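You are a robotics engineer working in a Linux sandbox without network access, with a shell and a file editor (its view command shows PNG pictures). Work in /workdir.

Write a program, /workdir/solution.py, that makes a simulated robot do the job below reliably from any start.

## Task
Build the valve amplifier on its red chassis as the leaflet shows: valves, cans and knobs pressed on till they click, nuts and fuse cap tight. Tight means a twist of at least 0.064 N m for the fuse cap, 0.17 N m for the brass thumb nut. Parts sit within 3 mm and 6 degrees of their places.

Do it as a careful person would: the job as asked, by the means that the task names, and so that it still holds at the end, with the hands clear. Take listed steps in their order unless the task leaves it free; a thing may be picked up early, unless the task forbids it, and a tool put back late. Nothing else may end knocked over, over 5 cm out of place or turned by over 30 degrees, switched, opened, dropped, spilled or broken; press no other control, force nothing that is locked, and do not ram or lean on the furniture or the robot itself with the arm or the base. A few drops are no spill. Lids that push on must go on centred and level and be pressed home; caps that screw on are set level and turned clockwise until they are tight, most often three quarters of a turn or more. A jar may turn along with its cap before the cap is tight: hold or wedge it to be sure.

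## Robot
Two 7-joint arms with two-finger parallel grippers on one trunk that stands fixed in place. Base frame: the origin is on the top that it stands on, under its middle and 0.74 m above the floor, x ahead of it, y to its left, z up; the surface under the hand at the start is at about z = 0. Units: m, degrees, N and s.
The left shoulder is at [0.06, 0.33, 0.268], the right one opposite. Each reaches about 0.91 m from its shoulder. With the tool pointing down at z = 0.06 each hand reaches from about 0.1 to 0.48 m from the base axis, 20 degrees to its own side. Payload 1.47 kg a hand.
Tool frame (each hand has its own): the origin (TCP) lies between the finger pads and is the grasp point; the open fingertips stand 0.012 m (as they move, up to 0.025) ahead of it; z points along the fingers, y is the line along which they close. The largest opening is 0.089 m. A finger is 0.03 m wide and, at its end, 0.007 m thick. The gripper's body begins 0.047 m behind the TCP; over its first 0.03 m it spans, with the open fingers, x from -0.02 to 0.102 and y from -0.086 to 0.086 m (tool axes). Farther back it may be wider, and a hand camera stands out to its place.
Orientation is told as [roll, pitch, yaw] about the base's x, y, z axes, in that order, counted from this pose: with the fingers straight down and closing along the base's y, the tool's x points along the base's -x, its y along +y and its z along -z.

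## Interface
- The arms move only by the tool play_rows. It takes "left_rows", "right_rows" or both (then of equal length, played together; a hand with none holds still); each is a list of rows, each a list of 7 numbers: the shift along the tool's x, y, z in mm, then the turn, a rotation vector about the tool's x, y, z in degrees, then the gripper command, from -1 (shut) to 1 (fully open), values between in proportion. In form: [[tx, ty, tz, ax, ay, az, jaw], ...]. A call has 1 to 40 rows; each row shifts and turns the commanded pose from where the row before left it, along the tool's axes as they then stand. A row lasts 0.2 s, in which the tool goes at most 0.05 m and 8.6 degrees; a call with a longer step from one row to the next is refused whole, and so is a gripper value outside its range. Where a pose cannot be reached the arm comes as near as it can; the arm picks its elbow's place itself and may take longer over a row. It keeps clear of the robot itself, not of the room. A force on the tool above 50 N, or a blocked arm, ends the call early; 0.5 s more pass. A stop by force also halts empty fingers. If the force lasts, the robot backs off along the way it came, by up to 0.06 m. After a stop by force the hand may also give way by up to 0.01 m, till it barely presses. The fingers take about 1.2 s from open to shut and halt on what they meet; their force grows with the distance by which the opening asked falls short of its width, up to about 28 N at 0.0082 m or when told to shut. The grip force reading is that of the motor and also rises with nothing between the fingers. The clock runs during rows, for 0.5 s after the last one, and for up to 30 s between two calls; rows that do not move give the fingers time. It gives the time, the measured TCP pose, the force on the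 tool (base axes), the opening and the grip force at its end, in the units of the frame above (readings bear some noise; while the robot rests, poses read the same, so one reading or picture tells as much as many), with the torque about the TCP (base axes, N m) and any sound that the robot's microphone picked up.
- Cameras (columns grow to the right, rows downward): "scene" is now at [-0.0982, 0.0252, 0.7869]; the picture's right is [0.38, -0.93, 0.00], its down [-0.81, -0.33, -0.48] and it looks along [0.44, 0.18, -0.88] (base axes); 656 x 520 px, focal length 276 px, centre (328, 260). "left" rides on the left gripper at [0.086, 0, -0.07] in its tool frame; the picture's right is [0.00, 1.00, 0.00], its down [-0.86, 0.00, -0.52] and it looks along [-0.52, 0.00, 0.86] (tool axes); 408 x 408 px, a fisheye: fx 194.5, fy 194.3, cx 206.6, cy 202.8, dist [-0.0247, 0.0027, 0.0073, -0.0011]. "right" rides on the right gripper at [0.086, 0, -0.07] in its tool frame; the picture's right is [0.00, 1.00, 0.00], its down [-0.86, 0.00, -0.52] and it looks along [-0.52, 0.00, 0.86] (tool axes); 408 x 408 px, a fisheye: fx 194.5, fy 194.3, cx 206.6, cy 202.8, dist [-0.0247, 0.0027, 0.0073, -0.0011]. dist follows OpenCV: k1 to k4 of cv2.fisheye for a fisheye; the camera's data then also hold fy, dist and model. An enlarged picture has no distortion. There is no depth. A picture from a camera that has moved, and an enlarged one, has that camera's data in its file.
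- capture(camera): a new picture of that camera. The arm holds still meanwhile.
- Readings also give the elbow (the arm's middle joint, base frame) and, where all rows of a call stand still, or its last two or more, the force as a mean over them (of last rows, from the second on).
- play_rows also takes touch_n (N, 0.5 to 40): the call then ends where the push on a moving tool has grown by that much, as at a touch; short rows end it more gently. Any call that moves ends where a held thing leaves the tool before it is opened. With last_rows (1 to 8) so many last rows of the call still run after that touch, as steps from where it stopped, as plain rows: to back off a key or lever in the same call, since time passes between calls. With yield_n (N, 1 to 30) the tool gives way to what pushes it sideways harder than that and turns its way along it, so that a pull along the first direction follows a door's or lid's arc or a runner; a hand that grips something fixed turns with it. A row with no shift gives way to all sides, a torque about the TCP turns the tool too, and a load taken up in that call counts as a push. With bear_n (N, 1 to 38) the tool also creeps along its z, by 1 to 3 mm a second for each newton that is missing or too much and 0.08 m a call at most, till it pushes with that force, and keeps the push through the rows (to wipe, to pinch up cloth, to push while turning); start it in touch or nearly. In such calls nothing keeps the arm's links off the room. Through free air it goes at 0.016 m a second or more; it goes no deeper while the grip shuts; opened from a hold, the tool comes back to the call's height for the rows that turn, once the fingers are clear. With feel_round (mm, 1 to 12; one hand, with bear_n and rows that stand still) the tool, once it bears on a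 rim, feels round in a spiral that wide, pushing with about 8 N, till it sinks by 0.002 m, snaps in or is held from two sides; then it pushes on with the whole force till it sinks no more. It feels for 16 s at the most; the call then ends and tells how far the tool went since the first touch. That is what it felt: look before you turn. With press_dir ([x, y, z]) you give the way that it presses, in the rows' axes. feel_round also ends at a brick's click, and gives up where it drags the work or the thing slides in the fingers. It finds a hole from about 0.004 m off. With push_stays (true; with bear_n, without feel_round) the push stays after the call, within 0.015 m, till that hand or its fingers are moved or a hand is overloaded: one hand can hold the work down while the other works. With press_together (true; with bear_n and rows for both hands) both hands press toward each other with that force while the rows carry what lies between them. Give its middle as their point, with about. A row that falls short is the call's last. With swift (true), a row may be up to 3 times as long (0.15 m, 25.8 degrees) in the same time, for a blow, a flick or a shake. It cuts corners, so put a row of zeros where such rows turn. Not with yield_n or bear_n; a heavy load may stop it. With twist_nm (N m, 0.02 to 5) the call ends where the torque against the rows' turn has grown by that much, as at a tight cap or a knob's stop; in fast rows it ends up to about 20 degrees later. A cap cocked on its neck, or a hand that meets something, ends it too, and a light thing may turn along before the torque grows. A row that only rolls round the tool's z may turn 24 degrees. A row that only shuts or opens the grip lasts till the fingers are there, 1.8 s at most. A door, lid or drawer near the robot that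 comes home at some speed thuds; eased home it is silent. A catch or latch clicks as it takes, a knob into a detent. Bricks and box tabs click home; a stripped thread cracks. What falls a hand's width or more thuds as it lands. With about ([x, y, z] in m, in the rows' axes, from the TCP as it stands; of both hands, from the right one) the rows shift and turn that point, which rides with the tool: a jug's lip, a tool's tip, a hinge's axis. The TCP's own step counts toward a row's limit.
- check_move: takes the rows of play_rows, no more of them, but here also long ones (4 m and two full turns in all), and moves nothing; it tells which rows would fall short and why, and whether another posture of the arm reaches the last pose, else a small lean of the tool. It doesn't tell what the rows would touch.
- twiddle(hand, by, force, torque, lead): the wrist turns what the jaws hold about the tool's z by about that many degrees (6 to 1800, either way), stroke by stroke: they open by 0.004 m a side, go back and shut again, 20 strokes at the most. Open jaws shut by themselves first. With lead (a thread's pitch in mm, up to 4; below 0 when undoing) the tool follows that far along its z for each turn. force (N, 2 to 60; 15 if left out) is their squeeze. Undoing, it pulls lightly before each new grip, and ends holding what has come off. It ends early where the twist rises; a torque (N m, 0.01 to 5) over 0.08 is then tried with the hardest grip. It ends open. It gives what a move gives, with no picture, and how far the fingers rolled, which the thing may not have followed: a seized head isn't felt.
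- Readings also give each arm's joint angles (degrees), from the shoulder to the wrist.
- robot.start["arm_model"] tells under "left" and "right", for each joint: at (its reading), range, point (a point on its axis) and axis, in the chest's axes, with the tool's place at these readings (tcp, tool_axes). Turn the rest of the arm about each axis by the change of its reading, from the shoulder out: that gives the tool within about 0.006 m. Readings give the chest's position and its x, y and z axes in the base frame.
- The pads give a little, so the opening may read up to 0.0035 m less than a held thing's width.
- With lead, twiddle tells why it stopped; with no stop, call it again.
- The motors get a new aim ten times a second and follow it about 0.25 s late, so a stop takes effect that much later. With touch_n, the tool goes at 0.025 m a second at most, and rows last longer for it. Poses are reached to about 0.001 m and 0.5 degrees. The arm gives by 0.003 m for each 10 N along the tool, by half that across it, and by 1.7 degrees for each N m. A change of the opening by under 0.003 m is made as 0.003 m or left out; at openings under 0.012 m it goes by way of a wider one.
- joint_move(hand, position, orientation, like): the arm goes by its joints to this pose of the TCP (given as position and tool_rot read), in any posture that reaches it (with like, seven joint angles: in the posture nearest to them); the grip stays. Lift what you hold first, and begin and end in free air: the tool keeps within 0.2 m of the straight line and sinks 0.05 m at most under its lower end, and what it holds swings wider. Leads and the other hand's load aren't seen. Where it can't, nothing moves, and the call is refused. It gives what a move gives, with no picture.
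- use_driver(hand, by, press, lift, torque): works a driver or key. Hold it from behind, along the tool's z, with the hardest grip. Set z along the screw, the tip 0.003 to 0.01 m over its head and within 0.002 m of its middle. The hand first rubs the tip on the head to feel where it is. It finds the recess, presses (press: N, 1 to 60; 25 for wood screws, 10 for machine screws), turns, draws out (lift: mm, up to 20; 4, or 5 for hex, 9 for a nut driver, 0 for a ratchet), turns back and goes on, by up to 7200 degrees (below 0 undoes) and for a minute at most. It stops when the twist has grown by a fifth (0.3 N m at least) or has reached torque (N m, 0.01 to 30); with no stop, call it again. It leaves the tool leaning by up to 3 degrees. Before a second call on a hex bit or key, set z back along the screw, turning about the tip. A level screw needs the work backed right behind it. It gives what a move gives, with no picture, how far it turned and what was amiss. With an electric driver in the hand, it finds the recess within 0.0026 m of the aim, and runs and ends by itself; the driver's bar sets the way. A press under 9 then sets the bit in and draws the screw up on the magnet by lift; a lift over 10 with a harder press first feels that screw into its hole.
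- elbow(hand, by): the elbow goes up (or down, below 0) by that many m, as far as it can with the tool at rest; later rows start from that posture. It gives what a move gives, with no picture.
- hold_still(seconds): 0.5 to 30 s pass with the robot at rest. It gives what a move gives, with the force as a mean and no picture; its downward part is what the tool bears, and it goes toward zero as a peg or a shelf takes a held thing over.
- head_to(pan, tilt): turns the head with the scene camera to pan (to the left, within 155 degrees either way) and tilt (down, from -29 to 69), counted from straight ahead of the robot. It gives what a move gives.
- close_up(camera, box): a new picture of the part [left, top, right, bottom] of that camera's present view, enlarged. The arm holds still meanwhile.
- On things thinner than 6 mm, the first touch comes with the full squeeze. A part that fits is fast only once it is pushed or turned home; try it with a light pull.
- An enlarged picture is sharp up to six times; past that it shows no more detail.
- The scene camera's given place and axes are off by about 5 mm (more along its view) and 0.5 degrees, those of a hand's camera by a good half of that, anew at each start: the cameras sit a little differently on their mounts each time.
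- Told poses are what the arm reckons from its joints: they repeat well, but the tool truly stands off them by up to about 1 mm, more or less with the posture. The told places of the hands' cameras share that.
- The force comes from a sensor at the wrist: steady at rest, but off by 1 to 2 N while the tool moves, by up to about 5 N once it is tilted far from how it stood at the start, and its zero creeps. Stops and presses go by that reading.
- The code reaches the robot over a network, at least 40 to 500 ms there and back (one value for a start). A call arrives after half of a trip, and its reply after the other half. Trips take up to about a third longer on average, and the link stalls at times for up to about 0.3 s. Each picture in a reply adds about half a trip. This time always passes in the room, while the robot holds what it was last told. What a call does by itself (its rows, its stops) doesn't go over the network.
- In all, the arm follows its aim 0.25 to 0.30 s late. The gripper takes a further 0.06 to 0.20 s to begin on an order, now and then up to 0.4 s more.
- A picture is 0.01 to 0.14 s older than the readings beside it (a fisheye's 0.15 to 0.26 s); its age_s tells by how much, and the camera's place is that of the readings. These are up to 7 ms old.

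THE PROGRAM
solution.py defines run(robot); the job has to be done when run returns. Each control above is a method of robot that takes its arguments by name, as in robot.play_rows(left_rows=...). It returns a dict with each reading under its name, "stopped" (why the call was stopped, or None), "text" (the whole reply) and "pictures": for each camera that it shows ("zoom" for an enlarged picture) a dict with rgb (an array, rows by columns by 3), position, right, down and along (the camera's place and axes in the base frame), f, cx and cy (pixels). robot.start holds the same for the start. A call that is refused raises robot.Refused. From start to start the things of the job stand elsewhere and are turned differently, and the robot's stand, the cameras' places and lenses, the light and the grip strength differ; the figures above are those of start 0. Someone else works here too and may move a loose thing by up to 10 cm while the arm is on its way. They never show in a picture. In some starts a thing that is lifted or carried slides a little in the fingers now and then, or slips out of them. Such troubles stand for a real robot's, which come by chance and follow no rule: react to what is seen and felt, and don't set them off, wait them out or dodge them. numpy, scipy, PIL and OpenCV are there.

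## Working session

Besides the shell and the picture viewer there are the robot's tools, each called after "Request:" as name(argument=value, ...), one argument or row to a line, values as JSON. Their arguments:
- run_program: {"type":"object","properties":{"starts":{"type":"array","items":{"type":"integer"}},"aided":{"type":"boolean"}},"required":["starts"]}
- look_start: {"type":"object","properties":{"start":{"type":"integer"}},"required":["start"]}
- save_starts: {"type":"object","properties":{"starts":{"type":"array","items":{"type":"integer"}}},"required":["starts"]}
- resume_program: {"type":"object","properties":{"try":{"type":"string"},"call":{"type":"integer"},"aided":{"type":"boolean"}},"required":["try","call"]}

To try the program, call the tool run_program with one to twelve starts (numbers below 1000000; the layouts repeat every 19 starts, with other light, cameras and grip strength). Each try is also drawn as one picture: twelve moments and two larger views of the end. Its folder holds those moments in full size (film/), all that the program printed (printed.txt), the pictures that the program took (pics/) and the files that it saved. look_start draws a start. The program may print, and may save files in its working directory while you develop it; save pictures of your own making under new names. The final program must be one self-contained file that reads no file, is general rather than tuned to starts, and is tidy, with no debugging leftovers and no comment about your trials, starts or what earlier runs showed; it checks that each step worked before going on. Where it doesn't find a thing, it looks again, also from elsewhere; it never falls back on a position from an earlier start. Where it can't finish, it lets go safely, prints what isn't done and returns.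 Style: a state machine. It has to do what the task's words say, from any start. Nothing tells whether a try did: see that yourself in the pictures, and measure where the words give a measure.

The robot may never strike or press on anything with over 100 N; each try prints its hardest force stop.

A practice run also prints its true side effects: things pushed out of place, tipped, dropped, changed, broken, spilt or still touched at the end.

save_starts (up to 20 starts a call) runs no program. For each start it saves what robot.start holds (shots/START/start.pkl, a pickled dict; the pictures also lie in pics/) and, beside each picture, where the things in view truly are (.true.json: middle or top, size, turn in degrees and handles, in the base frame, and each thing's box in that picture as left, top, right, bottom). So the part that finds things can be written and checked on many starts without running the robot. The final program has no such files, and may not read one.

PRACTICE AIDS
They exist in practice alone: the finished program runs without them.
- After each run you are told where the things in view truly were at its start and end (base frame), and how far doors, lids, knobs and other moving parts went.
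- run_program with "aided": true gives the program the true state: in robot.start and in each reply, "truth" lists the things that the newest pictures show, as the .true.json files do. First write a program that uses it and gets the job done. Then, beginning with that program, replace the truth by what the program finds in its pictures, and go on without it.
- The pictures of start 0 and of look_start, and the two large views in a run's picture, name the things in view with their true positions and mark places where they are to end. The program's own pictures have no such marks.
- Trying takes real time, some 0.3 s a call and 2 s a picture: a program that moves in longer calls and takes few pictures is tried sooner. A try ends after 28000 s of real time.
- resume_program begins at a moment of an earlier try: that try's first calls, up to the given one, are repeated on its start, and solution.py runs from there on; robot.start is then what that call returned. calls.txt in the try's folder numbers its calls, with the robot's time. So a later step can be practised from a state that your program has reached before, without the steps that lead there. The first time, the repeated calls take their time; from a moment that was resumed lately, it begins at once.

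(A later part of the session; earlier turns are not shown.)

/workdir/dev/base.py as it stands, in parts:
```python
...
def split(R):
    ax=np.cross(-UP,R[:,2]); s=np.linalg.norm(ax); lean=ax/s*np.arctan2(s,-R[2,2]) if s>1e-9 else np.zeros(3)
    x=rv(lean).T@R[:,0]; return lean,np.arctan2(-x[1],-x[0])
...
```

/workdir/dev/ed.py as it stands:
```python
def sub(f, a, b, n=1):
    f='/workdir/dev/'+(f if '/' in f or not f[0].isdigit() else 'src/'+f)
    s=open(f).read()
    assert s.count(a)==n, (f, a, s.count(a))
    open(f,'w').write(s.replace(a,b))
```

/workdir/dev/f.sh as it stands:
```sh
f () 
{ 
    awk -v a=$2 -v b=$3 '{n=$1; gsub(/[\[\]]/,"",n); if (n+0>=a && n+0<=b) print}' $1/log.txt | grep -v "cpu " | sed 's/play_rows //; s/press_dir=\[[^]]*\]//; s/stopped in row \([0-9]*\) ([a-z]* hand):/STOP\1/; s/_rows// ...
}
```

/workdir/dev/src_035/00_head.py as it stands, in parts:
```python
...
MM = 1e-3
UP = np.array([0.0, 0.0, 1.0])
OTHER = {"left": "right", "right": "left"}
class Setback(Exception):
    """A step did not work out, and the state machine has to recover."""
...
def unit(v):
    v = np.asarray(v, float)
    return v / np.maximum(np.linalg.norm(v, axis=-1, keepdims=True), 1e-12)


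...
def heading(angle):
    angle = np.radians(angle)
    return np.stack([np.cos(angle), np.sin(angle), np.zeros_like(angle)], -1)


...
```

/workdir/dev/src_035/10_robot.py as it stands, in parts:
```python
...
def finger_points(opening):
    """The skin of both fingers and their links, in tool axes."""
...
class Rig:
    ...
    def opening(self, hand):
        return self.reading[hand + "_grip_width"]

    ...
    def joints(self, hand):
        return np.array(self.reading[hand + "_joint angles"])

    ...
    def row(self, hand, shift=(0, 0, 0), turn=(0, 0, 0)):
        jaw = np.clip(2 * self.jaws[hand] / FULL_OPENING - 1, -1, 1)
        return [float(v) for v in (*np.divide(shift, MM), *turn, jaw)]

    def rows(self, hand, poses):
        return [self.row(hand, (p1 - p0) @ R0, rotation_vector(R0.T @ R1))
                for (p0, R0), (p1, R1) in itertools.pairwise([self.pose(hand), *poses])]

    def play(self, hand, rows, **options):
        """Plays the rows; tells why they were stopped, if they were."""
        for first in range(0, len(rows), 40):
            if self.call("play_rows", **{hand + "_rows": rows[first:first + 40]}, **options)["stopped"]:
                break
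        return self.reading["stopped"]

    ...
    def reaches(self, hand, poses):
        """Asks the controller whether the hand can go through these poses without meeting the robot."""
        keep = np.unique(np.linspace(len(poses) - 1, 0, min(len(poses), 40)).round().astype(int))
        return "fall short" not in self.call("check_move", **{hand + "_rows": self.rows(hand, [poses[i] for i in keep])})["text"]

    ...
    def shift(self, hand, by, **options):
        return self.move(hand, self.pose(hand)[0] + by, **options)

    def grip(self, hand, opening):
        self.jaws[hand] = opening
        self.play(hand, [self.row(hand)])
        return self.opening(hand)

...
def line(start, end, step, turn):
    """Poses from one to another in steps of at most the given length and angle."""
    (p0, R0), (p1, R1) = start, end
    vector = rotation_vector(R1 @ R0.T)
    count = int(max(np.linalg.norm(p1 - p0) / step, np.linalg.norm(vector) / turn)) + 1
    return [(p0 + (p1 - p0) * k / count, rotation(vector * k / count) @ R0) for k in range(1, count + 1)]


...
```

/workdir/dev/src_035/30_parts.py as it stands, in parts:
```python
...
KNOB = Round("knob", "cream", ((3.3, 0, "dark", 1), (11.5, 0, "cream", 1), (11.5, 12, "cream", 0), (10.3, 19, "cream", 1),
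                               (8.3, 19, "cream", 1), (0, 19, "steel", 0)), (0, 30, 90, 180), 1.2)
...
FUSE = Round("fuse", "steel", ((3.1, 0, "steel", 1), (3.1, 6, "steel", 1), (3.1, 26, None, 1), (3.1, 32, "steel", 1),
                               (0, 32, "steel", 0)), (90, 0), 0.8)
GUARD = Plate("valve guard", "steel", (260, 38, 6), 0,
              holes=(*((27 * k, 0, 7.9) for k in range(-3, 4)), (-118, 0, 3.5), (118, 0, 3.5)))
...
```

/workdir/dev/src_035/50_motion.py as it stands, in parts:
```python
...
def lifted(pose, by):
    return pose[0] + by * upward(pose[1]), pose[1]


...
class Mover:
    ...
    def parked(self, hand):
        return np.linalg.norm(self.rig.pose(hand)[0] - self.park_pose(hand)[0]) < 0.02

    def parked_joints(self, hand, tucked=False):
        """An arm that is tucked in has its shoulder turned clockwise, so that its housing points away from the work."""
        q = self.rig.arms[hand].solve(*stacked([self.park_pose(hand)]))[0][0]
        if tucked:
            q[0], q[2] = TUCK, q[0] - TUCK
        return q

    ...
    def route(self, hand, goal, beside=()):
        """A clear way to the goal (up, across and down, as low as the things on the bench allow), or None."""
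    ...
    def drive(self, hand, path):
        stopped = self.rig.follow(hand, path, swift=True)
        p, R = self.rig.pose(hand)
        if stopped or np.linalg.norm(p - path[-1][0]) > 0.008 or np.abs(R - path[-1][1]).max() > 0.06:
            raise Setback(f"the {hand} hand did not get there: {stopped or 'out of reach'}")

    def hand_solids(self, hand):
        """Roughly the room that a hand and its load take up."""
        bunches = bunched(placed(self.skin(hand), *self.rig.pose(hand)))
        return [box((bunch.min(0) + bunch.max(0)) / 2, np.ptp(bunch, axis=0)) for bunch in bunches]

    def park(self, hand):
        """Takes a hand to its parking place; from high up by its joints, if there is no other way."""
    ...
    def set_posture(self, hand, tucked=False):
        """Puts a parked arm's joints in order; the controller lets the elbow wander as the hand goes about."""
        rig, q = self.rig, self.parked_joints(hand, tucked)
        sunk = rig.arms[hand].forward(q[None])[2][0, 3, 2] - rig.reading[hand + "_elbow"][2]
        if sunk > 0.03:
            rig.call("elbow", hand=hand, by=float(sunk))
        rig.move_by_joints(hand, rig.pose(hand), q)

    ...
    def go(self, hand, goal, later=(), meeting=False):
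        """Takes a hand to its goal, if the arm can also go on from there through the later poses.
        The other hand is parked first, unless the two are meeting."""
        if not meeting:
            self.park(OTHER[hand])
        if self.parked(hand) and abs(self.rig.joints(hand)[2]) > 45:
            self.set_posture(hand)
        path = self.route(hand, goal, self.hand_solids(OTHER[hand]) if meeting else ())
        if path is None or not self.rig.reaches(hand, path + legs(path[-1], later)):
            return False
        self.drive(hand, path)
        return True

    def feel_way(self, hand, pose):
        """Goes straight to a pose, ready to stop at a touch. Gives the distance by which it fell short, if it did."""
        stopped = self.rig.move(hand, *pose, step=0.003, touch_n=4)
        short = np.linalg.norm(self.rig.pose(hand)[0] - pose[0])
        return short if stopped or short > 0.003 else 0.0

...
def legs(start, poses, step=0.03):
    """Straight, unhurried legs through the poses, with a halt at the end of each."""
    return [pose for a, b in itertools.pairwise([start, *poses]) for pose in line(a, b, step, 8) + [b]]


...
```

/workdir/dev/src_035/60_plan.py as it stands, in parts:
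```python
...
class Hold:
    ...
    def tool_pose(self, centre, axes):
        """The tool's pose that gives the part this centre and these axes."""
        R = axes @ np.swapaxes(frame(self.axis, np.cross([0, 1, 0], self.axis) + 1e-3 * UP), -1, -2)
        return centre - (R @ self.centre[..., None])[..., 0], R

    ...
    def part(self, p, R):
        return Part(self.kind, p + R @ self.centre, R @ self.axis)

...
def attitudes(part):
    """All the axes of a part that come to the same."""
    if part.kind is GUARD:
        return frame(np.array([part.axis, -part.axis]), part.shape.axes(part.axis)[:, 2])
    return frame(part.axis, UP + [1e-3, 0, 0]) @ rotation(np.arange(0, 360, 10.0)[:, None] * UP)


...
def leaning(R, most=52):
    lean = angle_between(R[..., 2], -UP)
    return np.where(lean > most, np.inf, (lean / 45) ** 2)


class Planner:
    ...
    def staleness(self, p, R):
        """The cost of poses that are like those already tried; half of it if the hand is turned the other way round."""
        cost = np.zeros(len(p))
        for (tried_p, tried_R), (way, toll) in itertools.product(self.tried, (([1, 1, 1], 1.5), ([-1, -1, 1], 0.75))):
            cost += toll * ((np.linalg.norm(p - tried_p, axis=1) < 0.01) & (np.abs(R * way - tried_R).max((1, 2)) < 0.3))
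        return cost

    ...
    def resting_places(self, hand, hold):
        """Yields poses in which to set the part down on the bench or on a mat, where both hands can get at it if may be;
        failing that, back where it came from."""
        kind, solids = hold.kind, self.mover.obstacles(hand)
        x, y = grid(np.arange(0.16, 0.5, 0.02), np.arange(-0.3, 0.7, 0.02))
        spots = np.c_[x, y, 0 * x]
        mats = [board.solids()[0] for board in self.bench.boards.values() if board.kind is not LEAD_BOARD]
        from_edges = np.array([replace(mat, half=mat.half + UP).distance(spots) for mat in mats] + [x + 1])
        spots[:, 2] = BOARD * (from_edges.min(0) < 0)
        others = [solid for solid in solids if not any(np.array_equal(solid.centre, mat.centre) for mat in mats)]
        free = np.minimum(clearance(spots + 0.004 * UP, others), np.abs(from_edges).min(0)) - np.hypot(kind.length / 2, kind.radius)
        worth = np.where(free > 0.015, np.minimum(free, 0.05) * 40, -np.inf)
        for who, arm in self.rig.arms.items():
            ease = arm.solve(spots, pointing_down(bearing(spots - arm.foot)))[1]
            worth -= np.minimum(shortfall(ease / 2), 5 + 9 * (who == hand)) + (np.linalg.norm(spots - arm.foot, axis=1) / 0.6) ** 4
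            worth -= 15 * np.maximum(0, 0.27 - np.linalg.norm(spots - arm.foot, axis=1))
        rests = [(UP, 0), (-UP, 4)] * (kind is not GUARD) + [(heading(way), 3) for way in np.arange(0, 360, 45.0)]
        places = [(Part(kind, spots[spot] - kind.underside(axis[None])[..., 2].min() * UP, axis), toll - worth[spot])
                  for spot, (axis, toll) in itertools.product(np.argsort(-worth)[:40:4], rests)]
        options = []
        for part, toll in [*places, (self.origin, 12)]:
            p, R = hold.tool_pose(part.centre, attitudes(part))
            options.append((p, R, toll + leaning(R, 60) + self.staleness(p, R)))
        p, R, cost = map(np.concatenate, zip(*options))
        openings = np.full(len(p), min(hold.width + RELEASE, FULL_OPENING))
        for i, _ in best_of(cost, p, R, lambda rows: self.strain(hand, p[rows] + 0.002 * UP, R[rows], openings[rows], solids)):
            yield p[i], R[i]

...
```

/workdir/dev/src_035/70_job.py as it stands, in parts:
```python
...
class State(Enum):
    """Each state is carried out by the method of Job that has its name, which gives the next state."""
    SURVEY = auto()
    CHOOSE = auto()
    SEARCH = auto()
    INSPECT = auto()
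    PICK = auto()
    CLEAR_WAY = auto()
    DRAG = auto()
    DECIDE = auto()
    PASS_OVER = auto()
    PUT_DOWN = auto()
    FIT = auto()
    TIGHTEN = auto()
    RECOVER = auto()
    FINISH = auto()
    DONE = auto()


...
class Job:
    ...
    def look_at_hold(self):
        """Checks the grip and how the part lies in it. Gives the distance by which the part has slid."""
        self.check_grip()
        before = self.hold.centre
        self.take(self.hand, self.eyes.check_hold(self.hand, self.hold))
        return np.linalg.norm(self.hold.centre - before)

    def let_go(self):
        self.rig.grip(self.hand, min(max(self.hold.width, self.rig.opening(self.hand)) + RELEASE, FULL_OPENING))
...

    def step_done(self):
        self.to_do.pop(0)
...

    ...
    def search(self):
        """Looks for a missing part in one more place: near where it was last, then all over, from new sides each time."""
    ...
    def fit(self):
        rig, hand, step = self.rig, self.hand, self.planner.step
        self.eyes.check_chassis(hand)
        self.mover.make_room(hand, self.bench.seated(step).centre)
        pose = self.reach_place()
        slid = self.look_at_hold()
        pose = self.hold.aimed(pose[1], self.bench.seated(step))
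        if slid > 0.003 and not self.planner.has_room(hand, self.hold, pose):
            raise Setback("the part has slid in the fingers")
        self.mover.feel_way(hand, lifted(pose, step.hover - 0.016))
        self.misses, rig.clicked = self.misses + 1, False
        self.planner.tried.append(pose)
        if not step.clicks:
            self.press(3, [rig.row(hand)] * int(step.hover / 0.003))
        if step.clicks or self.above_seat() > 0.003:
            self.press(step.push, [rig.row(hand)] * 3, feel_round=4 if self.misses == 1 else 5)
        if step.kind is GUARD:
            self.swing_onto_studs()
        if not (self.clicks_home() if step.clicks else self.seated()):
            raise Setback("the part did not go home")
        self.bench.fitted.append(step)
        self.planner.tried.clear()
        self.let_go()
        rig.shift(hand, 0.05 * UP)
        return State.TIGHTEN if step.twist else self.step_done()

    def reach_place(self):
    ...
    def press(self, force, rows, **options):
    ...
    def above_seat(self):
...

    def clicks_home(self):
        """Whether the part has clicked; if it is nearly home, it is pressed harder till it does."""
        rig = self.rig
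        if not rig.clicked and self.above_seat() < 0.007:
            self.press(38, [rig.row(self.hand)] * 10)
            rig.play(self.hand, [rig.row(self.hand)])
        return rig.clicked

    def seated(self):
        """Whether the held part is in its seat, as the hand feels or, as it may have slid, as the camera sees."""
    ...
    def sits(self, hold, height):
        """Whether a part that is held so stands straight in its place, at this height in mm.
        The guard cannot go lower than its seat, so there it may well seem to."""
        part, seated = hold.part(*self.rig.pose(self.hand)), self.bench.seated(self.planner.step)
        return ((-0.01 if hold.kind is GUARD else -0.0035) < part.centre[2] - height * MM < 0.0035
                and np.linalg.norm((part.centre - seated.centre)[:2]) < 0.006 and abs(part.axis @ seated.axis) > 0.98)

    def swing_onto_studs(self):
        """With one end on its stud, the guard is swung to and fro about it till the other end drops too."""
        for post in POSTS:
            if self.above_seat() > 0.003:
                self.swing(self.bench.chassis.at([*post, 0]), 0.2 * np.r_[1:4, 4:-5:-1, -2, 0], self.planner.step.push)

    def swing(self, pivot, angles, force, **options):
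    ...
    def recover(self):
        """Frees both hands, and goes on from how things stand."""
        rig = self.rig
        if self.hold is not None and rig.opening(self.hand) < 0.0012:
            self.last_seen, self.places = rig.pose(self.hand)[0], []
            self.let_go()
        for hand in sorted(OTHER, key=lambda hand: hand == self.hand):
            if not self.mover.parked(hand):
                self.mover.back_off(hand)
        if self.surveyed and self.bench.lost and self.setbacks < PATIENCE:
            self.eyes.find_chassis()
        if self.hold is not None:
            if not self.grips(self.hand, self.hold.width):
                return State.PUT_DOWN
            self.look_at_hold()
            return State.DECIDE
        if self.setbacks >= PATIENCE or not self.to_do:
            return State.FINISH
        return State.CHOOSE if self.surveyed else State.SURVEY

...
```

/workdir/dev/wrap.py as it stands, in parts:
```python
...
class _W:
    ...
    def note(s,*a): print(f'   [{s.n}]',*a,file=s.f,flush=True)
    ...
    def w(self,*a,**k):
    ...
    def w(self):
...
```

```bash
cd /workdir/runs; . ../dev/f.sh; f 036_start317 914 924 330; echo; f 036_start314 158 172 200; f 030_start124 894 898 420; python - <<'E'
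import re,glob
import numpy as np
# knob rows: went z, final z
L=[]
for d in sorted(glob.glob('03[06]_*')):
    T=open(d+'/log.txt').read().split('\n'); st=''
    for i,l in enumerate(T):
        m=re.search(r'== (\w+) (.*)',l)
        if m: st=m[2]
        if 'feel_round' in l and 'knob' in st:
            g=re.search(r' w([\d.]+)/([\d.]+)',l); L.append((d[-3:],float(g[2]),float(re.search(r' [LR] \[([^\]]*)\]',l)[1].split(',')[2])))
print(L)
E
```

```text
914 1773.8 check_move left=7  every row is in reach
915 1776.7 left=4 swift=True  L [328.3,177.5,106.8] [0.1,0.4,109.7] F[-0.7,0.7,1.0] T[-0.11,-0.11,0.02] w22.8/27.9 q[34,-20,-5,159,-2,41,-39]
916 1776.7 close_up camera=left 
   [916] HOLD phi0[-8,29]x1  err[-0.5 -1.2  0. ] tilt 0/0 -> phi0[-8,29]x1  err[-0.5 -1.2  0. ] tilt 0/0
917 1779.4 left=6 touch_n=4  L [328.3,177.5,90.3] [-0.3,0.3,110.2] F[-0.7,1.0,0.6] T[-0.17,-0.11,0.03] w22.8/28.5 q[34,-17,-4,160,-2,37,-38]
918 1783.3 left=3 bear_n=32  feel_round=4  L [328.4,175.2,70.1] [0.0,0.2,109.8] F[-1.1,0.9,2.3] T[-0.12,-0.08,0.01] w22.4/28.2 q[34,-13,-4,161,-2,32,-39] the left tool went since the first touch: [-0.0006, -0.0009, -0.0153] STOP3 it sank and bears again, or is held from two sides
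919 1786.2 left=10 bear_n=38   L [328.8,175.0,70.0] [0.0,0.0,109.9] F[-15.2,7.6,36.1] T[0.29,0.3,0.04] w22.4/27.6 q[34,-13,-4,161,-2,32,-39]
920 1787.3 left=1  L [328.8,175.0,70.0] [0.0,0.0,109.9] F[-15.1,7.8,36.2] T[0.26,0.3,0.05] w22.4/28.0 q[34,-13,-4,161,-2,32,-39]
   [920] SETBACK the part did not go home
   [920] == RECOVER right knob
921 1788.8 left=3  L [327.6,176.0,116.1] [-0.1,0.5,109.9] F[-0.7,0.7,0.4] T[-0.13,-0.11,0.02] w22.4/27.8 q[34,-22,-4,159,-2,43,-39]
922 1788.8 close_up camera=left 
   [922] HOLD phi0[-8,29]x1  err[-0.1 -1.7 -4.7] tilt 0/0 -> phi-1[-13,24]x0  err[-0.2 -1.5 -0.1] tilt 2/0
   [922] == DECIDE right knob
   [922] == PUT_DOWN right knob
   [922] SETBACK found nowhere to put the part down
   [922] == RECOVER right knob
923 1791.2 left=2  L [327.8,175.7,176.2] [-0.1,0.5,110.0] F[-0.7,0.7,0.6] T[-0.12,-0.09,0.04] w22.4/28.3 q[33,-29,-3,153,-2,56,-39]
924 1791.2 close_up camera=left 
   [924] HOLD phi-1[-13,24]x0  err[ 0.  -0.8  0. ] tilt 2/0 -> phi-1[-13,24]x0  err[ 0.  -0.8  0. ] tilt 2/0
   [924] == DECIDE right knob
   [924] == PUT_DOWN right knob
   [924] SETBACK found nowhere to put the part down
   [924] == RECOVER right knob

158 220.0 left=1  L [282.4,469.1,44.9] [22.1,-25.0,-71.6] F[0.4,0.0,0.2] T[0.01,0.11,-0.03] w0.0/21.4 q[-62,-16,15,172,71,38,3]
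   [158] SETBACK the fingers did not close on the part as they should
   [158] == RECOVER first small valve
159 221.6 left=1  L [282.4,469.1,44.9] [22.1,-25.0,-71.6] F[0.4,0.0,0.3] T[0.01,0.1,-0.03] w8.2/0.1 q[-62,-16,15,172,71,38,3]
160 222.8 left=3  L [263.5,459.1,100.9] [22.2,-24.8,-71.5] F[0.2,0.2,0.3] T[-0.01,0.07,-0.04] w8.2/0.1 q[-67,-40,12,176,53,54,19]
   [160] == CHOOSE first small valve
   [160] == INSPECT first small valve
161 222.8 check_move left=6  every row is in reach
162 224.9 left=6 swift=True  L [281.3,419.7,192.1] [0.1,0.0,-31.6] F[0.1,0.0,0.2] T[0.0,0.01,0.0] w8.2/0.0 q[-72,-64,41,159,36,81,91]
163 224.9 close_up camera=left 
164 224.9 check_move left=8  every row is in reach
165 227.4 left=8 swift=True  L [364.9,422.1,143.5] [0.3,-0.2,-152.0] F[-0.2,0.2,0.3] T[-0.05,-0.03,0.0] w8.2/0.1 q[-53,-28,36,153,21,52,-6]
166 227.4 close_up camera=left 
   [166] INSPECT small valve [336.9 463.7  19.3] -> [336.7 467.4  19.7] [-1.0, -0.02, -0.02] s1.12 err[-1.3  0.4 -0.3] tilt 91/90
   [166] == PICK first small valve
167 227.4 check_move left=18  every row is in reach
168 233.7 left=12 swift=True  L [336.2,432.2,122.4] [21.9,-37.6,-51.0] F[0.2,0.2,0.1] T[-0.03,0.06,-0.04] w28.9/0.0 q[2,-59,-78,181,-48,20,114] left hand out of reach, approached as far as the arm can
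   [168] SETBACK the left hand did not get there: out of reach
   [168] == RECOVER first small valve
   [168] == CHOOSE first small valve
   [168] == INSPECT first small valve
169 233.7 check_move left=5  every row is in reach
170 235.6 left=5 swift=True  L [280.6,419.9,192.0] [0.2,-0.2,-31.0] F[0.3,0.4,0.5] T[-0.06,0.03,-0.02] w28.9/0.0 q[14,-56,-31,160,-27,74,152]
171 235.6 close_up camera=left 
172 235.6 check_move left=7  every row is in reach
894 1777.5 right=6 touch_n=4  R [296.3,302.6,98.5] [0.1,0.0,-59.6] F[0.3,0.9,0.0] T[-0.17,0.07,0.0] w22.9/27.5 q[59,50,17,66,-14,66,-44] stops so far: 1
895 1788.8 right=3 bear_n=32  feel_round=4  R [299.5,304.6,84.3] [-7.3,3.6,-64.0] F[0.6,0.9,0.9] T[-0.16,0.07,0.01] w22.9/27.7 q[57,56,20,58,-9,71,-45] the right tool went since the first touch: [0.0028, 0.0015, -0.0076] stops so far: 1 STOP3 it sank and bears again, or is held from two sides
896 1791.9 right=10 bear_n=38   R [299.3,305.4,83.5] [-7.7,4.1,-63.9] F[-6.9,-20.0,37.5] T[-0.69,0.62,0.01] w22.9/27.5 q[56,57,20,57,-9,71,-45] stops so far: 1
897 1793.2 right=1 touch_n=4  R [299.1,305.1,84.0] [-7.5,4.1,-63.8] F[0.2,-0.3,3.2] T[-0.17,0.16,-0.01] w22.9/28.0 q[56,56,20,58,-9,70,-45] stops so far: 1 STOP1 the force on the tool changed by as much as was asked
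898 1794.7 right=1  R [299.5,305.5,83.3] [-7.0,3.6,-63.8] F[1.5,1.5,2.9] T[-0.15,0.13,-0.01] w33.2/0.0 q[57,56,20,58,-9,70,-45] stops so far: 1
[('124', 27.7, 84.3), ('124', 27.9, 70.3), ('124', 28.3, 70.3), ('127', 27.6, 70.3), ('127', 27.9, 73.7), ('127', 27.9, 70.5), ('128', 28.0, 76.4), ('128', 27.8, 73.7), ('128', 27.8, 74.9), ('129', 27.5, 69.9), ('129', 27.9, 72.9), ('129', 28.5, 70.0), ('130', 27.4, 70.1), ('130', 28.4, 70.4), ('130', 28.0, 70.0), ('131', 28.2, 70.4), ('131', 28.4, 73.5), ('131', 27.6, 70.7), ('132', 27.9, 73.3), ('132', 27.6, 70.2), ('132', 27.5, 70.2), ('136', 27.9, 73.0), ('136', 28.0, 77.0), ('136', 28.6, 74.8), ('137', 27.8, 73.3), ('137', 28.0, 73.5), ('137', 27.7, 73.1), ('138', 28.1, 73.5), ('138', 28.3, 76.5), ('138', 28.4, 74.4), ('139', 27.6, 70.6), ('139', 28.0, 80.4), ('139', 28.3, 73.1), ('304', 27.9, 76.7), ('304', 28.7, 70.5), ('304', 28.0, 70.0), ('305', 27.7, 76.5), ('305', 27.8, 74.9), ('305', 27.3, 72.0), ('306', 28.1, 69.9), ('306', 27.9, 70.2), ('306', 27.7, 74.9), ('307', 27.7, 72.2), ('307', 28.0, 76.2), ('307', 27.5, 78.1), ('308', 28.0, 73.1), ('308', 27.9, 73.7), ('308', 28.7, 73.6), ('311', 28.3, 71.2), ('311', 27.3, 70.3), ('311', 28.3, 70.2), ('312', 28.0, 69.9), ('312', 27.6, 73.1), ('312', 27.6, 71.6), ('313', 27.6, 75.7), ('313', 28.5, 72.6), ('313', 27.7, 74.3), ('315', 27.5, 76.6), ('315', 27.8, 75.3), ('315', 28.0, 74.2), ('316', 27.6, 72.6), ('316', 27.8, 72.5), ('316', 27.7, 74.4), ('317', 28.1, 73.5), ('317', 27.9, 70.6), ('317', 28.2, 70.1)]
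```

```bash
cd /workdir/dev; cat > e1.py <<'E'
from ed import sub
sub('50_motion.py','''        The other hand is parked first, unless the two are meeting."""
        if not meeting:
            self.park(OTHER[hand])
        if self.parked(hand) and abs(self.rig.joints(hand)[2]) > 45:
            self.set_posture(hand)
        path = self.route(hand, goal, self.hand_solids(OTHER[hand]) if meeting else ())
        if path is None or not self.rig.reaches(hand, path + legs(path[-1], later)):
            return False
        self.drive(hand, path)
        return True
''','''        The other hand is parked first, unless the two are meeting; so is this one, if its arm is too wound up to go."""
        if not meeting:
            self.park(OTHER[hand])
        for _ in range(2):
            if self.parked(hand) and self.wound_up(hand):
                self.set_posture(hand)
            path = self.route(hand, goal, self.hand_solids(OTHER[hand]) if meeting else ())
            if path and self.rig.reaches(hand, path + legs(path[-1], later)):
                self.drive(hand, path)
                return True
            if not (path and self.wound_up(hand)):
                break
            self.park(hand)
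        return False
''')
sub('50_motion.py','''    def parked_joints(self''','''    def wound_up(self, hand):
        return abs(self.rig.joints(hand)[2]) > 45

    def parked_joints(self''')
sub('60_plan.py','''        for part, toll in [*places, (self.origin, 12)]:
            p, R = hold.tool_pose(part.centre, attitudes(part))
            options.append((p, R, toll + leaning(R, 60) + self.staleness(p, R)))''','''        for (part, toll), short in itertools.product([*places, (self.origin, 12)], (0, 0.005, 0.01)):
            p, R = hold.tool_pose(part.centre + short * UP, attitudes(part))
            options.append((p, R, toll + 1000 * short + leaning(R, 60) + self.staleness(p, R)))''')
sub('60_plan.py','''        failing that, back where it came from."""''','''        failing that, back where it came from. Fingers that stand out below it have to stop a little short."""''')
sub('70_job.py','''    FIT = auto()
''','''    FIT = auto()
    PRESS_ON_TOP = auto()
''')
sub('70_job.py','''        if not step.clicks:
            self.press(3, [rig.row(hand)] * int(step.hover / 0.003))
        if step.clicks or self.above_seat() > 0.003:
            self.press(step.push, [rig.row(hand)] * 3, feel_round=4 if self.misses == 1 else 5)
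        if step.kind is GUARD:
            self.swing_onto_studs()
        if not (self.clicks_home() if step.clicks else self.seated()):
            raise Setback("the part did not go home")
        self.bench.fitted.append(step)
        self.planner.tried.clear()
        self.let_go()
        rig.shift(hand, 0.05 * UP)
        return State.TIGHTEN if step.twist else self.step_done()
''','''        self.feel_for_hole()
        if step.kind is GUARD:
            self.swing_onto_studs()
        if self.clicks_home(pose) if step.clicks else self.seated():
            self.let_go()
            return self.leave_fitted()
        self.look_at_hold()
        if step.kind is KNOB and self.in_hole():
            return State.PRESS_ON_TOP
        raise Setback("the part did not go home")

    def press_on_top(self):
        """A knob that is on its shaft, but slides in the fingers before it clicks, is pressed with their shut tips."""
        rig, hand, knob = self.rig, self.hand, self.bench.seated(self.planner.step)
        self.let_go()
        self.bench.loose.append(knob)
        rig.shift(hand, 0.035 * UP)
        rig.grip(hand, 0)
        R = rig.pose(hand)[1]
        tips = finger_points(0) @ R.T
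        pose = knob.centre + KNOB.length / 2 * UP - tips[tips[:, 2] < tips[:, 2].min() + MM].mean(0), R
        if not self.mover.feel_way(hand, lifted(pose, 0.008)):
            self.mover.feel_way(hand, pose)
            self.press_till_click()
        if not rig.clicked:
            raise Setback("the part did not go home")
        self.bench.loose.remove(knob)
        return self.leave_fitted()

    def leave_fitted(self):
        step = self.planner.step
        self.bench.fitted.append(step)
        self.planner.tried.clear()
        self.rig.shift(self.hand, 0.05 * UP)
        return State.TIGHTEN if step.twist else self.step_done()
''')
sub('70_job.py','''    def clicks_home(self):
        """Whether the part has clicked; if it is nearly home, it is pressed harder till it does."""
        rig = self.rig
        if not rig.clicked and self.above_seat() < 0.007:
            self.press(38, [rig.row(self.hand)] * 10)
            rig.play(self.hand, [rig.row(self.hand)])
        return rig.clicked
''','''    def in_hole(self):
        return self.above_seat() < (0.0055 if self.planner.step.clicks else 0.003)

    def feel_for_hole(self):
        """Sets the part down and feels round: first lightly in small circles, then more firmly and widely."""
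        rig, hand, step = self.rig, self.hand, self.planner.step
        self.press(3, [rig.row(hand)] * int(step.hover / 0.003))
        for radius in np.arange(0.6, 2.5, 0.6) * MM:
            if not self.in_hole():
                p, R = rig.pose(hand)
                self.press(3, rig.rows(hand, [(p + radius * way, R) for way in heading(np.arange(0, 361, 30.0))] + [(p, R)]))
        if not self.in_hole():
            self.press(step.push, [rig.row(hand)] * 3, feel_round=4 if self.misses == 1 else 5)

    def clicks_home(self, pose):
        """Whether the part has clicked; if it is in its hole, it is pressed till it does. It is left standing straight."""
        if not self.rig.clicked and self.in_hole():
            self.straighten(pose)
            self.press_till_click()
        self.straighten(pose)
        return self.rig.clicked

    def straighten(self, pose):
        """Brings a hand that has strayed in feeling round back over the seat."""
        p, R = self.rig.pose(self.hand)
        strayed = (p - pose[0]) * [1, 1, 0]
        if np.linalg.norm(strayed) > 0.002:
            self.press(3, self.rig.rows(self.hand, line((p, R), (p - strayed + MM * unit(strayed), pose[1]), MM, 1)))

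    def press_till_click(self):
        """Presses harder and harder, till there is a click or the fingers slide, and then eases off."""
        rig, hand = self.rig, self.hand
        floor = rig.pose(hand)[0][2] - 0.012
        for force in (22, 28, 33, 38, 38):
            if not rig.clicked and rig.pose(hand)[0][2] > floor:
                self.press(force, [rig.row(hand)] * 2)
        self.press(3, [rig.row(hand)] * 3)
''')
sub('70_job.py','''        The guard cannot go lower than its seat, so there it may well seem to."""''','''        The guard and the fuse cannot go lower than their seats; if they seem to, they have only slid in the fingers."""''')
sub('70_job.py','''-0.01 if hold.kind is GUARD else''','''-0.01 if hold.kind in (GUARD, FUSE) else''')
sub('70_job.py','''        if self.hold is not None and rig.opening(self.hand) < 0.0012:''','''        if self.hold is not None and rig.grip(self.hand, 0) < 0.0012:''')
sub('70_job.py','''if self.above_seat() > 0.003:
                self.swing(''','''if not self.in_hole():
                self.swing(''')
E
python e1.py; sed -n 1,60p src/00_head.py; cat sim.py | head -80
```

```text
"""Builds the valve amplifier in the order of its leaflet.

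The hand cameras find the chassis and the loose parts. Each part is picked up, passed to the other
hand if it does not stand upright, felt into its place and pressed or screwed home.
Lengths are in metres, except in the tables marked mm; angles are in degrees.
"""
import itertools
from dataclasses import dataclass, replace
from enum import Enum, auto
from functools import cache, cached_property, partial, reduce

import cv2
import numpy as np
from scipy.optimize import least_squares
from scipy.spatial import cKDTree
from scipy.spatial.transform import Rotation

MM = 1e-3
UP = np.array([0.0, 0.0, 1.0])
OTHER = {"left": "right", "right": "left"}


class Setback(Exception):
    """A step did not work out, and the state machine has to recover."""


# ---------------------------------------------------------------------------------------------- geometry

def unit(v):
    v = np.asarray(v, float)
    return v / np.maximum(np.linalg.norm(v, axis=-1, keepdims=True), 1e-12)


def rotation(vector):
    return Rotation.from_rotvec(vector, degrees=True).as_matrix()


def rotation_vector(R):
    return Rotation.from_matrix(R).as_rotvec(degrees=True)


def heading(angle):
    angle = np.radians(angle)
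    return np.stack([np.cos(angle), np.sin(angle), np.zeros_like(angle)], -1)


def bearing(v):
    return np.degrees(np.arctan2(v[..., 1], v[..., 0]))


def wrap(angle):
    return (angle + 180) % 360 - 180


def angle_between(a, b):
    return np.degrees(np.arccos(np.clip(np.sum(a * b, -1), -1, 1)))


def frame(z, x=None):
    """Axes with the given z, and with x as near as can be to the given one (by default a level one)."""
from lib import *
import re
build(globals()); G=globals()
cv2.setNumThreads(1)
np.set_printoptions(precision=1,suppress=True,linewidth=200)
V=os.environ.get('V')
def hs(h): return 'end' if abs(h.axis[1])>.5 else f'phi{np.degrees(np.arctan2(h.axis[0],-h.axis[2])):.0f}[{h.pad_span()[0]*1e3:.0f},{h.pad_span()[1]*1e3:.0f}]'
class Kin(FakeRobot):
    def __init__(s,S):
        s.start=startof(S); s.r={k:v for k,v in s.start.items() if k not in('pictures','arm_model')}; s.t=0; s.n=0; s.turned=0; s.bad=[]
    def run(s,kw):
        out={}
        for h in OTHER:
            if h+'_rows' in kw:
                p,R=s.job.rig.pose(h); P=[]
                for r in kw[h+'_rows']:
                    p=p+R@np.array(r[:3])*MM; R=R@rotation(r[3:6]); P.append((p,R))
                out[h]=P,s.job.rig.arms[h].solve(*stacked(P))
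        return out
    def check_move(s,**kw):
        s.t+=.3; return {'text':'fall short' if any(v[1][1].min()<-25 for v in s.run(kw).values()) else 'ok'}
    def elbow(s,**kw): return s.r
    def joint_move(s,hand,like,position,orientation):
        if np.linalg.norm(np.array(position)-s.r[hand+'_position'])>.001: s.job.line+=' JOINTPARK'
        r=s.r=dict(s.r); r[hand+'_position']=np.array(position); r[hand+'_tool_rot']=np.array(orientation); r[hand+'_joint angles']=np.array(like); s.t+=2; return r
    def play_rows(s,**kw):
        r=s.r=dict(s.r); r['text']=''; r['stopped']=None; j=s.job; s.n+=1
        for h,(P,(q,e)) in s.run(kw).items():
            rows=np.array(kw[h+'_rows']); k=3 if kw.get('swift') else 1
            assert len(rows)<=40 and np.linalg.norm(rows[:,:3],axis=1).max()<=50*k+1e-6, rows
            roll=np.abs(rows[:,:5]).max(1)==0
            assert (np.linalg.norm(rows[:,3:6],axis=1)<=np.where(roll,max(24,8.6*k),8.6*k)).all(), rows
            p,R=P[-1]; dt=.2*len(rows)
            if 'touch_n' in kw and sys._getframe(6).f_code.co_name=='put_down' or 'touch_n' in kw and sys._getframe(7).f_code.co_name=='put_down': p=p+.008*UP
            if 'touch_n' in kw: dt=max(dt,np.linalg.norm(rows[:,:3],axis=1).sum()/25)
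            if 'feel_round' in kw or kw.get('bear_n')==3: p=p-j.above_seat()*UP; r['text']='heard: snap'; dt=6; s.turned=0
            if 'twist_nm' in kw:
                a=np.linalg.norm(rows[:,3:6],axis=1).sum(); s.angle=a if not s.turned else s.angle; s.turned+=a
                if s.turned>(1800 if j.planner.step.kind is NUT else 1050): r['stopped']='torque'
            r[h+'_position']=p; r[h+'_tool_rot']=Rotation.from_matrix(R*[-1,1,-1]).as_euler('xyz',degrees=True); r[h+'_joint angles']=q[-1]
            w=(rows[-1,6]+1)/2*FULL_OPENING
            if w==0:
                f=sys._getframe()
                while f.f_code.co_name not in('pick','pass_over','tighten') and f.f_back: f=f.f_back
                w=r[h+'_grip_width'] if r[h+'_grip_force']>5 else f.f_locals['hold'].width if 'hold' in f.f_locals else 0
                r[h+'_grip_force']=28
            else: r[h+'_grip_force']=0
            r[h+'_grip_width']=w
        s.t+=dt+.8; return r
def view(self,hand,middle,half): return None
Eyes.view=view
def inspect(self,part):
    half=part.kind.length/2+.025
    across_arm = bearing(part.centre - self.rig.arms[nearer_hand(part.centre)].foot) + 90
    azimuth = bearing(part.axis) if abs(part.axis[2]) < 0.8 and part.kind is not GUARD else across_arm
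    self.views(part.centre, min(half, 0.15), azimuth, 28, max(0.22, 2 * half))
    if abs(part.axis[2])>.975: part.axis=UP*np.sign(part.axis[2])
    return part
Eyes.inspect=inspect
Eyes.check_chassis=lambda self,hand: self.face_dials(hand,self.bench.chassis)
Eyes.check_hold=lambda self,hand,hold: hold
Job.sits=lambda self,h,z: True
Job.winds_up=lambda self,*a: True
for name in [s.name.lower() for s in State][:-1]:
    def w(self,f=getattr(Job,name),name=name):
        t=time.time(); n=len(self.to_do); nxt=f(self); o=''
        if name=='pick' and self.hold: o=f' {self.hand[0].upper()} {hs(self.hold)} lean{angle_between(self.rig.pose(self.hand)[1][:,2],-UP):.0f}'
        if name=='pass_over': o=f' {hs(self.hold)}'
        if name=='tighten': o=f' {self.hand[0].upper()} {self.rig.robot.angle:.0f} lean{angle_between(self.rig.pose(self.hand)[1][:,2],-UP):.0f}'
        if name=='fit': o=f' lean{angle_between(self.rig.pose(self.hand)[1][:,2],-UP):.0f}'
        if name in('pick','pass_over','fit','put_down','clear_way','tighten','recover','search','drag'): self.line+=f' {name}{o} |'
        if len(self.to_do)<n:
            if V or any(x in self.line for x in('put_down','clear','recover','JOINT')) or re.search('(fit|tighten . .{2,3}) lean[1-9]',self.line): print(S,LEAFLET[15-n].name,self.line,f't={self.rig.robot.t:.0f} cpu={time.time()-self.t0:.0f}',flush=True)
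            self.line=''
        return nxt
    setattr(Job,name,w)
_route=Mover.route
def route(self,hand,goal,beside=()):
    r=_route(self,hand,goal,beside)
    if r is None and os.environ.get('D'):
```

```bash
cd /workdir/dev; cat > e2.py <<'E'
from ed import sub
sub('70_job.py','''        self.look_at_hold()
        if step.kind is KNOB and self.in_hole():
            return State.PRESS_ON_TOP
''','''        if step.kind is KNOB:
            self.look_at_hold()
            if self.in_hole():
                return State.PRESS_ON_TOP
''')
E
python e2.py
cat >> wrap.py <<'E'
_pr0=Job.press
def _pr1(self,force,rows,**o):
    r=_pr0(self,force,rows,**o)
    if 'twist_nm' not in o and self.hold is not None and self.planner.step: DEV.note('PRESS',self.planner.step.kind.name,force,'round' if 'feel_round' in o else len(rows),f'{self.above_seat()*1e3:.1f}','CLICK'*self.rig.clicked)
    return r
Job.press=_pr1
E
cat > stat5.py <<'E'
import re,sys,glob,collections
C=collections.defaultdict(list)
for d in sorted(sum([glob.glob(f'/workdir/runs/{r}_*') for r in sys.argv[1:]],[])):
    cur=None
    for l in open(d+'/log.txt'):
        m=re.search(r'== (\w+) (.*)',l)
        if m:
            if m[1]=='FIT': cur=[d[-3:]+':'+re.search(r'\[(\d+)\]',l)[1]]; C[re.sub(r'(first|second|middle|left|right) ','',m[2])].append(cur)
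            elif m[1]=='PRESS_ON_TOP': cur.append('TOP')
            else: cur=None
        m=re.search(r'PRESS \D+ (\d+) (\w+) (\S+) ?(CLICK)?',l)
        if m and cur: cur.append(('R' if m[2]=='round' else 'o' if m[2]=='14' else '' if m[1]=='3' else m[1]+':')+m[3]+'!'*bool(m[4]))
        if 'SETBACK' in l and cur: cur.append('XXX')
for k,v in C.items():
    print('==',k)
    for x in v: print('  ',*x)
E
bash mk.sh 'CFG.update(bad=5,tmax=1300,rec=0,steps=[1,3,5,7,10,11,12,13])
_ptc=Job.press_till_click
def _ptc2(self):
    if self.planner.step is LEAFLET[13] and self.hold is not None: return self.press(6,[self.rig.row(self.hand)]*4)
    _ptc(self)
Job.press_till_click=_ptc2'
```

```text
2486 ../solution.py
```

Request:
run_program(
  starts=[323,324,326,331],
  aided=true,
)

```text
start 323: the program ran to its end; ended at 836 s after 544 calls; force stops 0; side effects: none; picture: runs/038_start323/film.png
truly, at the start (base frame, m): amplifier chassis middle [0.291, 0.206, 0.077], turned -159.0 degrees; fuse middle [0.23, 0.01, 0.025], turned -90.0 degrees; valve guard middle [0.375, -0.07, 0.02], turned -90.0 degrees; small valve middle [0.444, 0.349, 0.011], turned 147.0 degrees; screening can middle [0.346, 0.51, 0.023], turned 131.0 degrees; power valve middle [0.305, 0.01, 0.053], turned -90.0 degrees; small valve middle [0.336, 0.412, 0.019], turned -166.0 degrees; screening can middle [0.181, 0.501, 0.021], turned 79.0 degrees; power valve middle [0.305, -0.07, 0.053], turned -90.0 degrees; rectifier valve middle [0.306, -0.185, 0.024], turned -13.0 degrees; cream knob middle [0.262, 0.649, 0.01], turned -92.0 degrees; cream knob middle [0.213, 0.371, 0.011], turned 170.0 degrees; cream knob middle [0.415, 0.51, 0.019], turned 90.0 degrees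; fuse cap middle [0.255, -0.06, 0.021], turned 71.0 degrees; brass thumb nut middle [0.181, -0.152, 0.009], turned -4.0 degrees; brass thumb nut middle [0.198, -0.094, 0.016], turned 178.0 degrees
truly, at the end (base frame, m): amplifier chassis middle [0.291, 0.206, 0.077], turned -159.0 degrees; fuse middle [0.186, 0.228, 0.061], turned 164.0 degrees; valve guard middle [0.29, 0.21, 0.138], turned -159.0 degrees; small valve middle [0.365, 0.239, 0.075], turned -153.0 degrees; screening can middle [0.366, 0.24, 0.077], turned 70.0 degrees; power valve middle [0.267, 0.201, 0.088], turned -166.0 degrees; small valve middle [0.339, 0.413, 0.02], turned 14.0 degrees; screening can middle [0.181, 0.501, 0.021], turned 79.0 degrees; power valve middle [0.305, -0.07, 0.053], turned -90.0 degrees; rectifier valve middle [0.307, -0.182, 0.023], turned 69.0 degrees; cream knob middle [0.364, 0.295, 0.058], turned -46.0 degrees; cream knob middle [0.313, 0.275, 0.058], turned 51.0 degrees; cream knob middle [0.415, 0.51, 0.019], turned 90.0 degrees; fuse cap middle [0.186, 0.228, 0.066], turned 75.0 degrees; brass thumb nut middle [0.181, -0.151, 0.009], turned -3.0 degrees; brass thumb nut middle [0.198, -0.094, 0.016], turned 178.0 degrees
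fuse cap t=650 tight0.26@1078
middle knob: the fingers met something on their way to the part
middle knob t=774 Xpick@441 put_down
The amplifier is built.
end t=836 calls=544 real=1770 cpu=80

start 324: the program ran to its end; ended at 723 s after 477 calls; force stops 0; side effects: none; picture: runs/038_start324/film.png
truly, at the start (base frame, m): amplifier chassis middle [0.285, 0.213, 0.077], turned -90.0 degrees; fuse middle [0.23, -0.003, 0.025], turned -89.0 degrees; valve guard middle [0.376, -0.081, 0.02], turned -89.0 degrees; small valve middle [0.261, 0.489, 0.019], turned -59.0 degrees; screening can middle [0.301, 0.608, 0.021], turned -31.0 degrees; power valve middle [0.305, -0.002, 0.053], turned -89.0 degrees; small valve middle [0.202, 0.594, 0.019], turned -161.0 degrees; screening can middle [0.271, 0.399, 0.023], turned -6.0 degrees; power valve middle [0.316, -0.053, 0.024], turned -103.0 degrees; rectifier valve middle [0.249, -0.186, 0.024], turned -58.0 degrees; cream knob middle [0.319, 0.545, 0.019], turned -112.0 degrees; cream knob middle [0.381, 0.403, 0.019], turned -112.0 degrees; cream knob middle [0.399, 0.542, 0.019], turned -44.0 degrees; fuse cap middle [0.231, -0.058, 0.025], turned -89.0 degrees; brass thumb nut middle [0.206, -0.113, 0.016], turned 166.0 degrees; brass thumb nut middle [0.196, -0.172, 0.016], turned -21.0 degrees
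truly, at the end (base frame, m): amplifier chassis middle [0.285, 0.213, 0.077], turned -90.0 degrees; fuse middle [0.227, 0.123, 0.061], turned -91.0 degrees; valve guard middle [0.28, 0.213, 0.138], turned -90.0 degrees; small valve middle [0.279, 0.295, 0.075], turned -59.0 degrees; screening can middle [0.301, 0.608, 0.021], turned -31.0 degrees; power valve middle [0.28, 0.189, 0.088], turned -68.0 degrees; small valve middle [0.202, 0.594, 0.019], turned -161.0 degrees; screening can middle [0.28, 0.295, 0.077], turned 129.0 degrees; power valve middle [0.316, -0.053, 0.025], turned -102.0 degrees; rectifier valve middle [0.252, -0.184, 0.024], turned 24.0 degrees; cream knob middle [0.228, 0.258, 0.058], turned -162.0 degrees; cream knob middle [0.381, 0.403, 0.019], turned -112.0 degrees; cream knob middle [0.227, 0.313, 0.058], turned -65.0 degrees; fuse cap middle [0.226, 0.123, 0.066], turned -79.0 degrees; brass thumb nut middle [0.206, -0.113, 0.016], turned 166.0 degrees; brass thumb nut middle [0.196, -0.172, 0.016], turned -21.0 degrees
fuse cap t=602 tight0.19@1084
left knob t=718 put_down
The amplifier is built.
end t=722 calls=477 real=1660 cpu=72

start 326: the program ran to its end; ended at 534 s after 312 calls; force stops 0; side effects: va fuse is still touched; picture: runs/038_start326/film.png
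truly, at the start (base frame, m): amplifier chassis middle [0.275, 0.225, 0.077], turned -90.0 degrees; fuse middle [0.23, 0.01, 0.025], turned -90.0 degrees; valve guard middle [0.375, -0.07, 0.02], turned -90.0 degrees; small valve middle [0.328, 0.406, 0.02], turned -43.0 degrees; screening can middle [0.419, 0.437, 0.023], turned -12.0 degrees; power valve middle [0.305, 0.01, 0.053], turned -90.0 degrees; small valve middle [0.352, 0.529, 0.02], turned 172.0 degrees; screening can middle [0.385, 0.357, 0.014], turned 38.0 degrees; power valve middle [0.26, -0.216, 0.021], turned -109.0 degrees; rectifier valve middle [0.314, -0.212, 0.02], turned -111.0 degrees; cream knob middle [0.27, 0.5, 0.019], turned -177.0 degrees; cream knob middle [0.272, 0.43, 0.019], turned 144.0 degrees; cream knob middle [0.249, 0.557, 0.019], turned 139.0 degrees; fuse cap middle [0.21, -0.185, 0.021], turned -84.0 degrees; brass thumb nut middle [0.273, -0.117, 0.016], turned 144.0 degrees; brass thumb nut middle [0.181, -0.118, 0.009], turned -114.0 degrees
truly, at the end (base frame, m): amplifier chassis middle [0.275, 0.225, 0.077], turned -90.0 degrees; fuse middle [0.4, -0.453, 0.25], turned 70.0 degrees; valve guard middle [0.271, 0.225, 0.138], turned -90.0 degrees; small valve middle [0.328, 0.406, 0.02], turned -43.0 degrees; screening can middle [0.27, 0.307, 0.077], turned -50.0 degrees; power valve middle [0.305, 0.01, 0.053], turned -90.0 degrees; small valve middle [0.27, 0.306, 0.076], turned 155.0 degrees; screening can middle [0.385, 0.357, 0.014], turned 38.0 degrees; power valve middle [0.27, 0.201, 0.088], turned 164.0 degrees; rectifier valve middle [0.314, -0.212, 0.02], turned -111.0 degrees; cream knob middle [0.27, 0.5, 0.019], turned -177.0 degrees; cream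 knob middle [0.272, 0.43, 0.019], turned 144.0 degrees; cream knob middle [0.249, 0.557, 0.019], turned 139.0 degrees; fuse cap middle [0.209, -0.189, 0.02], turned -83.0 degrees; brass thumb nut middle [0.273, -0.117, 0.016], turned 144.0 degrees; brass thumb nut middle [0.181, -0.118, 0.009], turned -114.0 degrees
first small valve: the part did not go home
first small valve: the part did not go home
first small valve: the part did not go home
first small valve t=368 Xfit@129 Xfit@147 Xfit@165 put_down
fuse: joint_move was refused: it found no way there; nothing moved
fuse: joint_move was refused: it found no way there; nothing moved
joint_move was refused: it found no way there; nothing moved
dev stop
end t=533 calls=309 real=1326 cpu=54  Xfit@305 Xfit@307 Xfit@309

start 331: the program ran to its end; ended at 707 s after 403 calls; force stops 0; side effects: none; picture: runs/038_start331/film.png
truly, at the start (base frame, m): amplifier chassis middle [0.311, 0.188, 0.077], turned 174.0 degrees; valve guard middle [0.375, -0.07, 0.02], turned -90.0 degrees; small valve middle [0.332, 0.318, 0.011], turned -94.0 degrees; screening can middle [0.322, 0.563, 0.023], turned 2.0 degrees; power valve middle [0.322, 0.044, 0.024], turned 28.0 degrees; small valve middle [0.358, 0.34, 0.011], turned 52.0 degrees; screening can middle [0.374, 0.569, 0.023], turned 162.0 degrees; power valve middle [0.307, -0.109, 0.025], turned 68.0 degrees; rectifier valve middle [0.21, -0.268, 0.015], turned -154.0 degrees; cream knob middle [0.249, 0.532, 0.019], turned 150.0 degrees; cream knob middle [0.196, 0.479, 0.019], turned 24.0 degrees; cream knob middle [0.303, 0.612, 0.014], turned -109.0 degrees; fuse cap middle [0.235, -0.098, 0.02], turned -42.0 degrees; brass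 thumb nut middle [0.208, -0.16, 0.016], turned -130.0 degrees; brass thumb nut middle [0.178, -0.061, 0.01], turned 30.0 degrees; amplifier leaflet middle [0.577, 0.173, 0.133], turned -88.0 degrees
truly, at the end (base frame, m): amplifier chassis middle [0.311, 0.188, 0.077], turned 174.0 degrees; valve guard middle [0.311, 0.192, 0.138], turned 174.0 degrees; small valve middle [0.332, 0.318, 0.011], turned -94.0 degrees; screening can middle [0.393, 0.184, 0.077], turned 150.0 degrees; power valve middle [0.322, 0.044, 0.024], turned 28.0 degrees; small valve middle [0.392, 0.184, 0.075], turned 116.0 degrees; screening can middle [0.367, 0.475, 0.023], turned 164.0 degrees; power valve middle [0.287, 0.196, 0.088], turned -67.0 degrees; rectifier valve middle [0.21, -0.268, 0.015], turned -154.0 degrees; cream knob middle [0.361, 0.24, 0.058], turned 61.0 degrees; cream knob middle [0.416, 0.234, 0.058], turned 24.0 degrees; cream knob middle [0.303, 0.612, 0.014], turned -109.0 degrees; fuse cap middle [0.227, 0.256, 0.066], turned 148.0 degrees; brass thumb nut middle [0.208, -0.16, 0.016], turned -129.0 degrees; brass thumb nut middle [0.178, -0.061, 0.01], turned 30.0 degrees; blue patch lead middle [0.468, 0.593, 0.011]
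first can: the fingers did not close on the part as they should
first can t=278 Xpick@127
fuse cap t=613 tight0.14@1074
The amplifier is built.
end t=707 calls=403 real=1532 cpu=73
```

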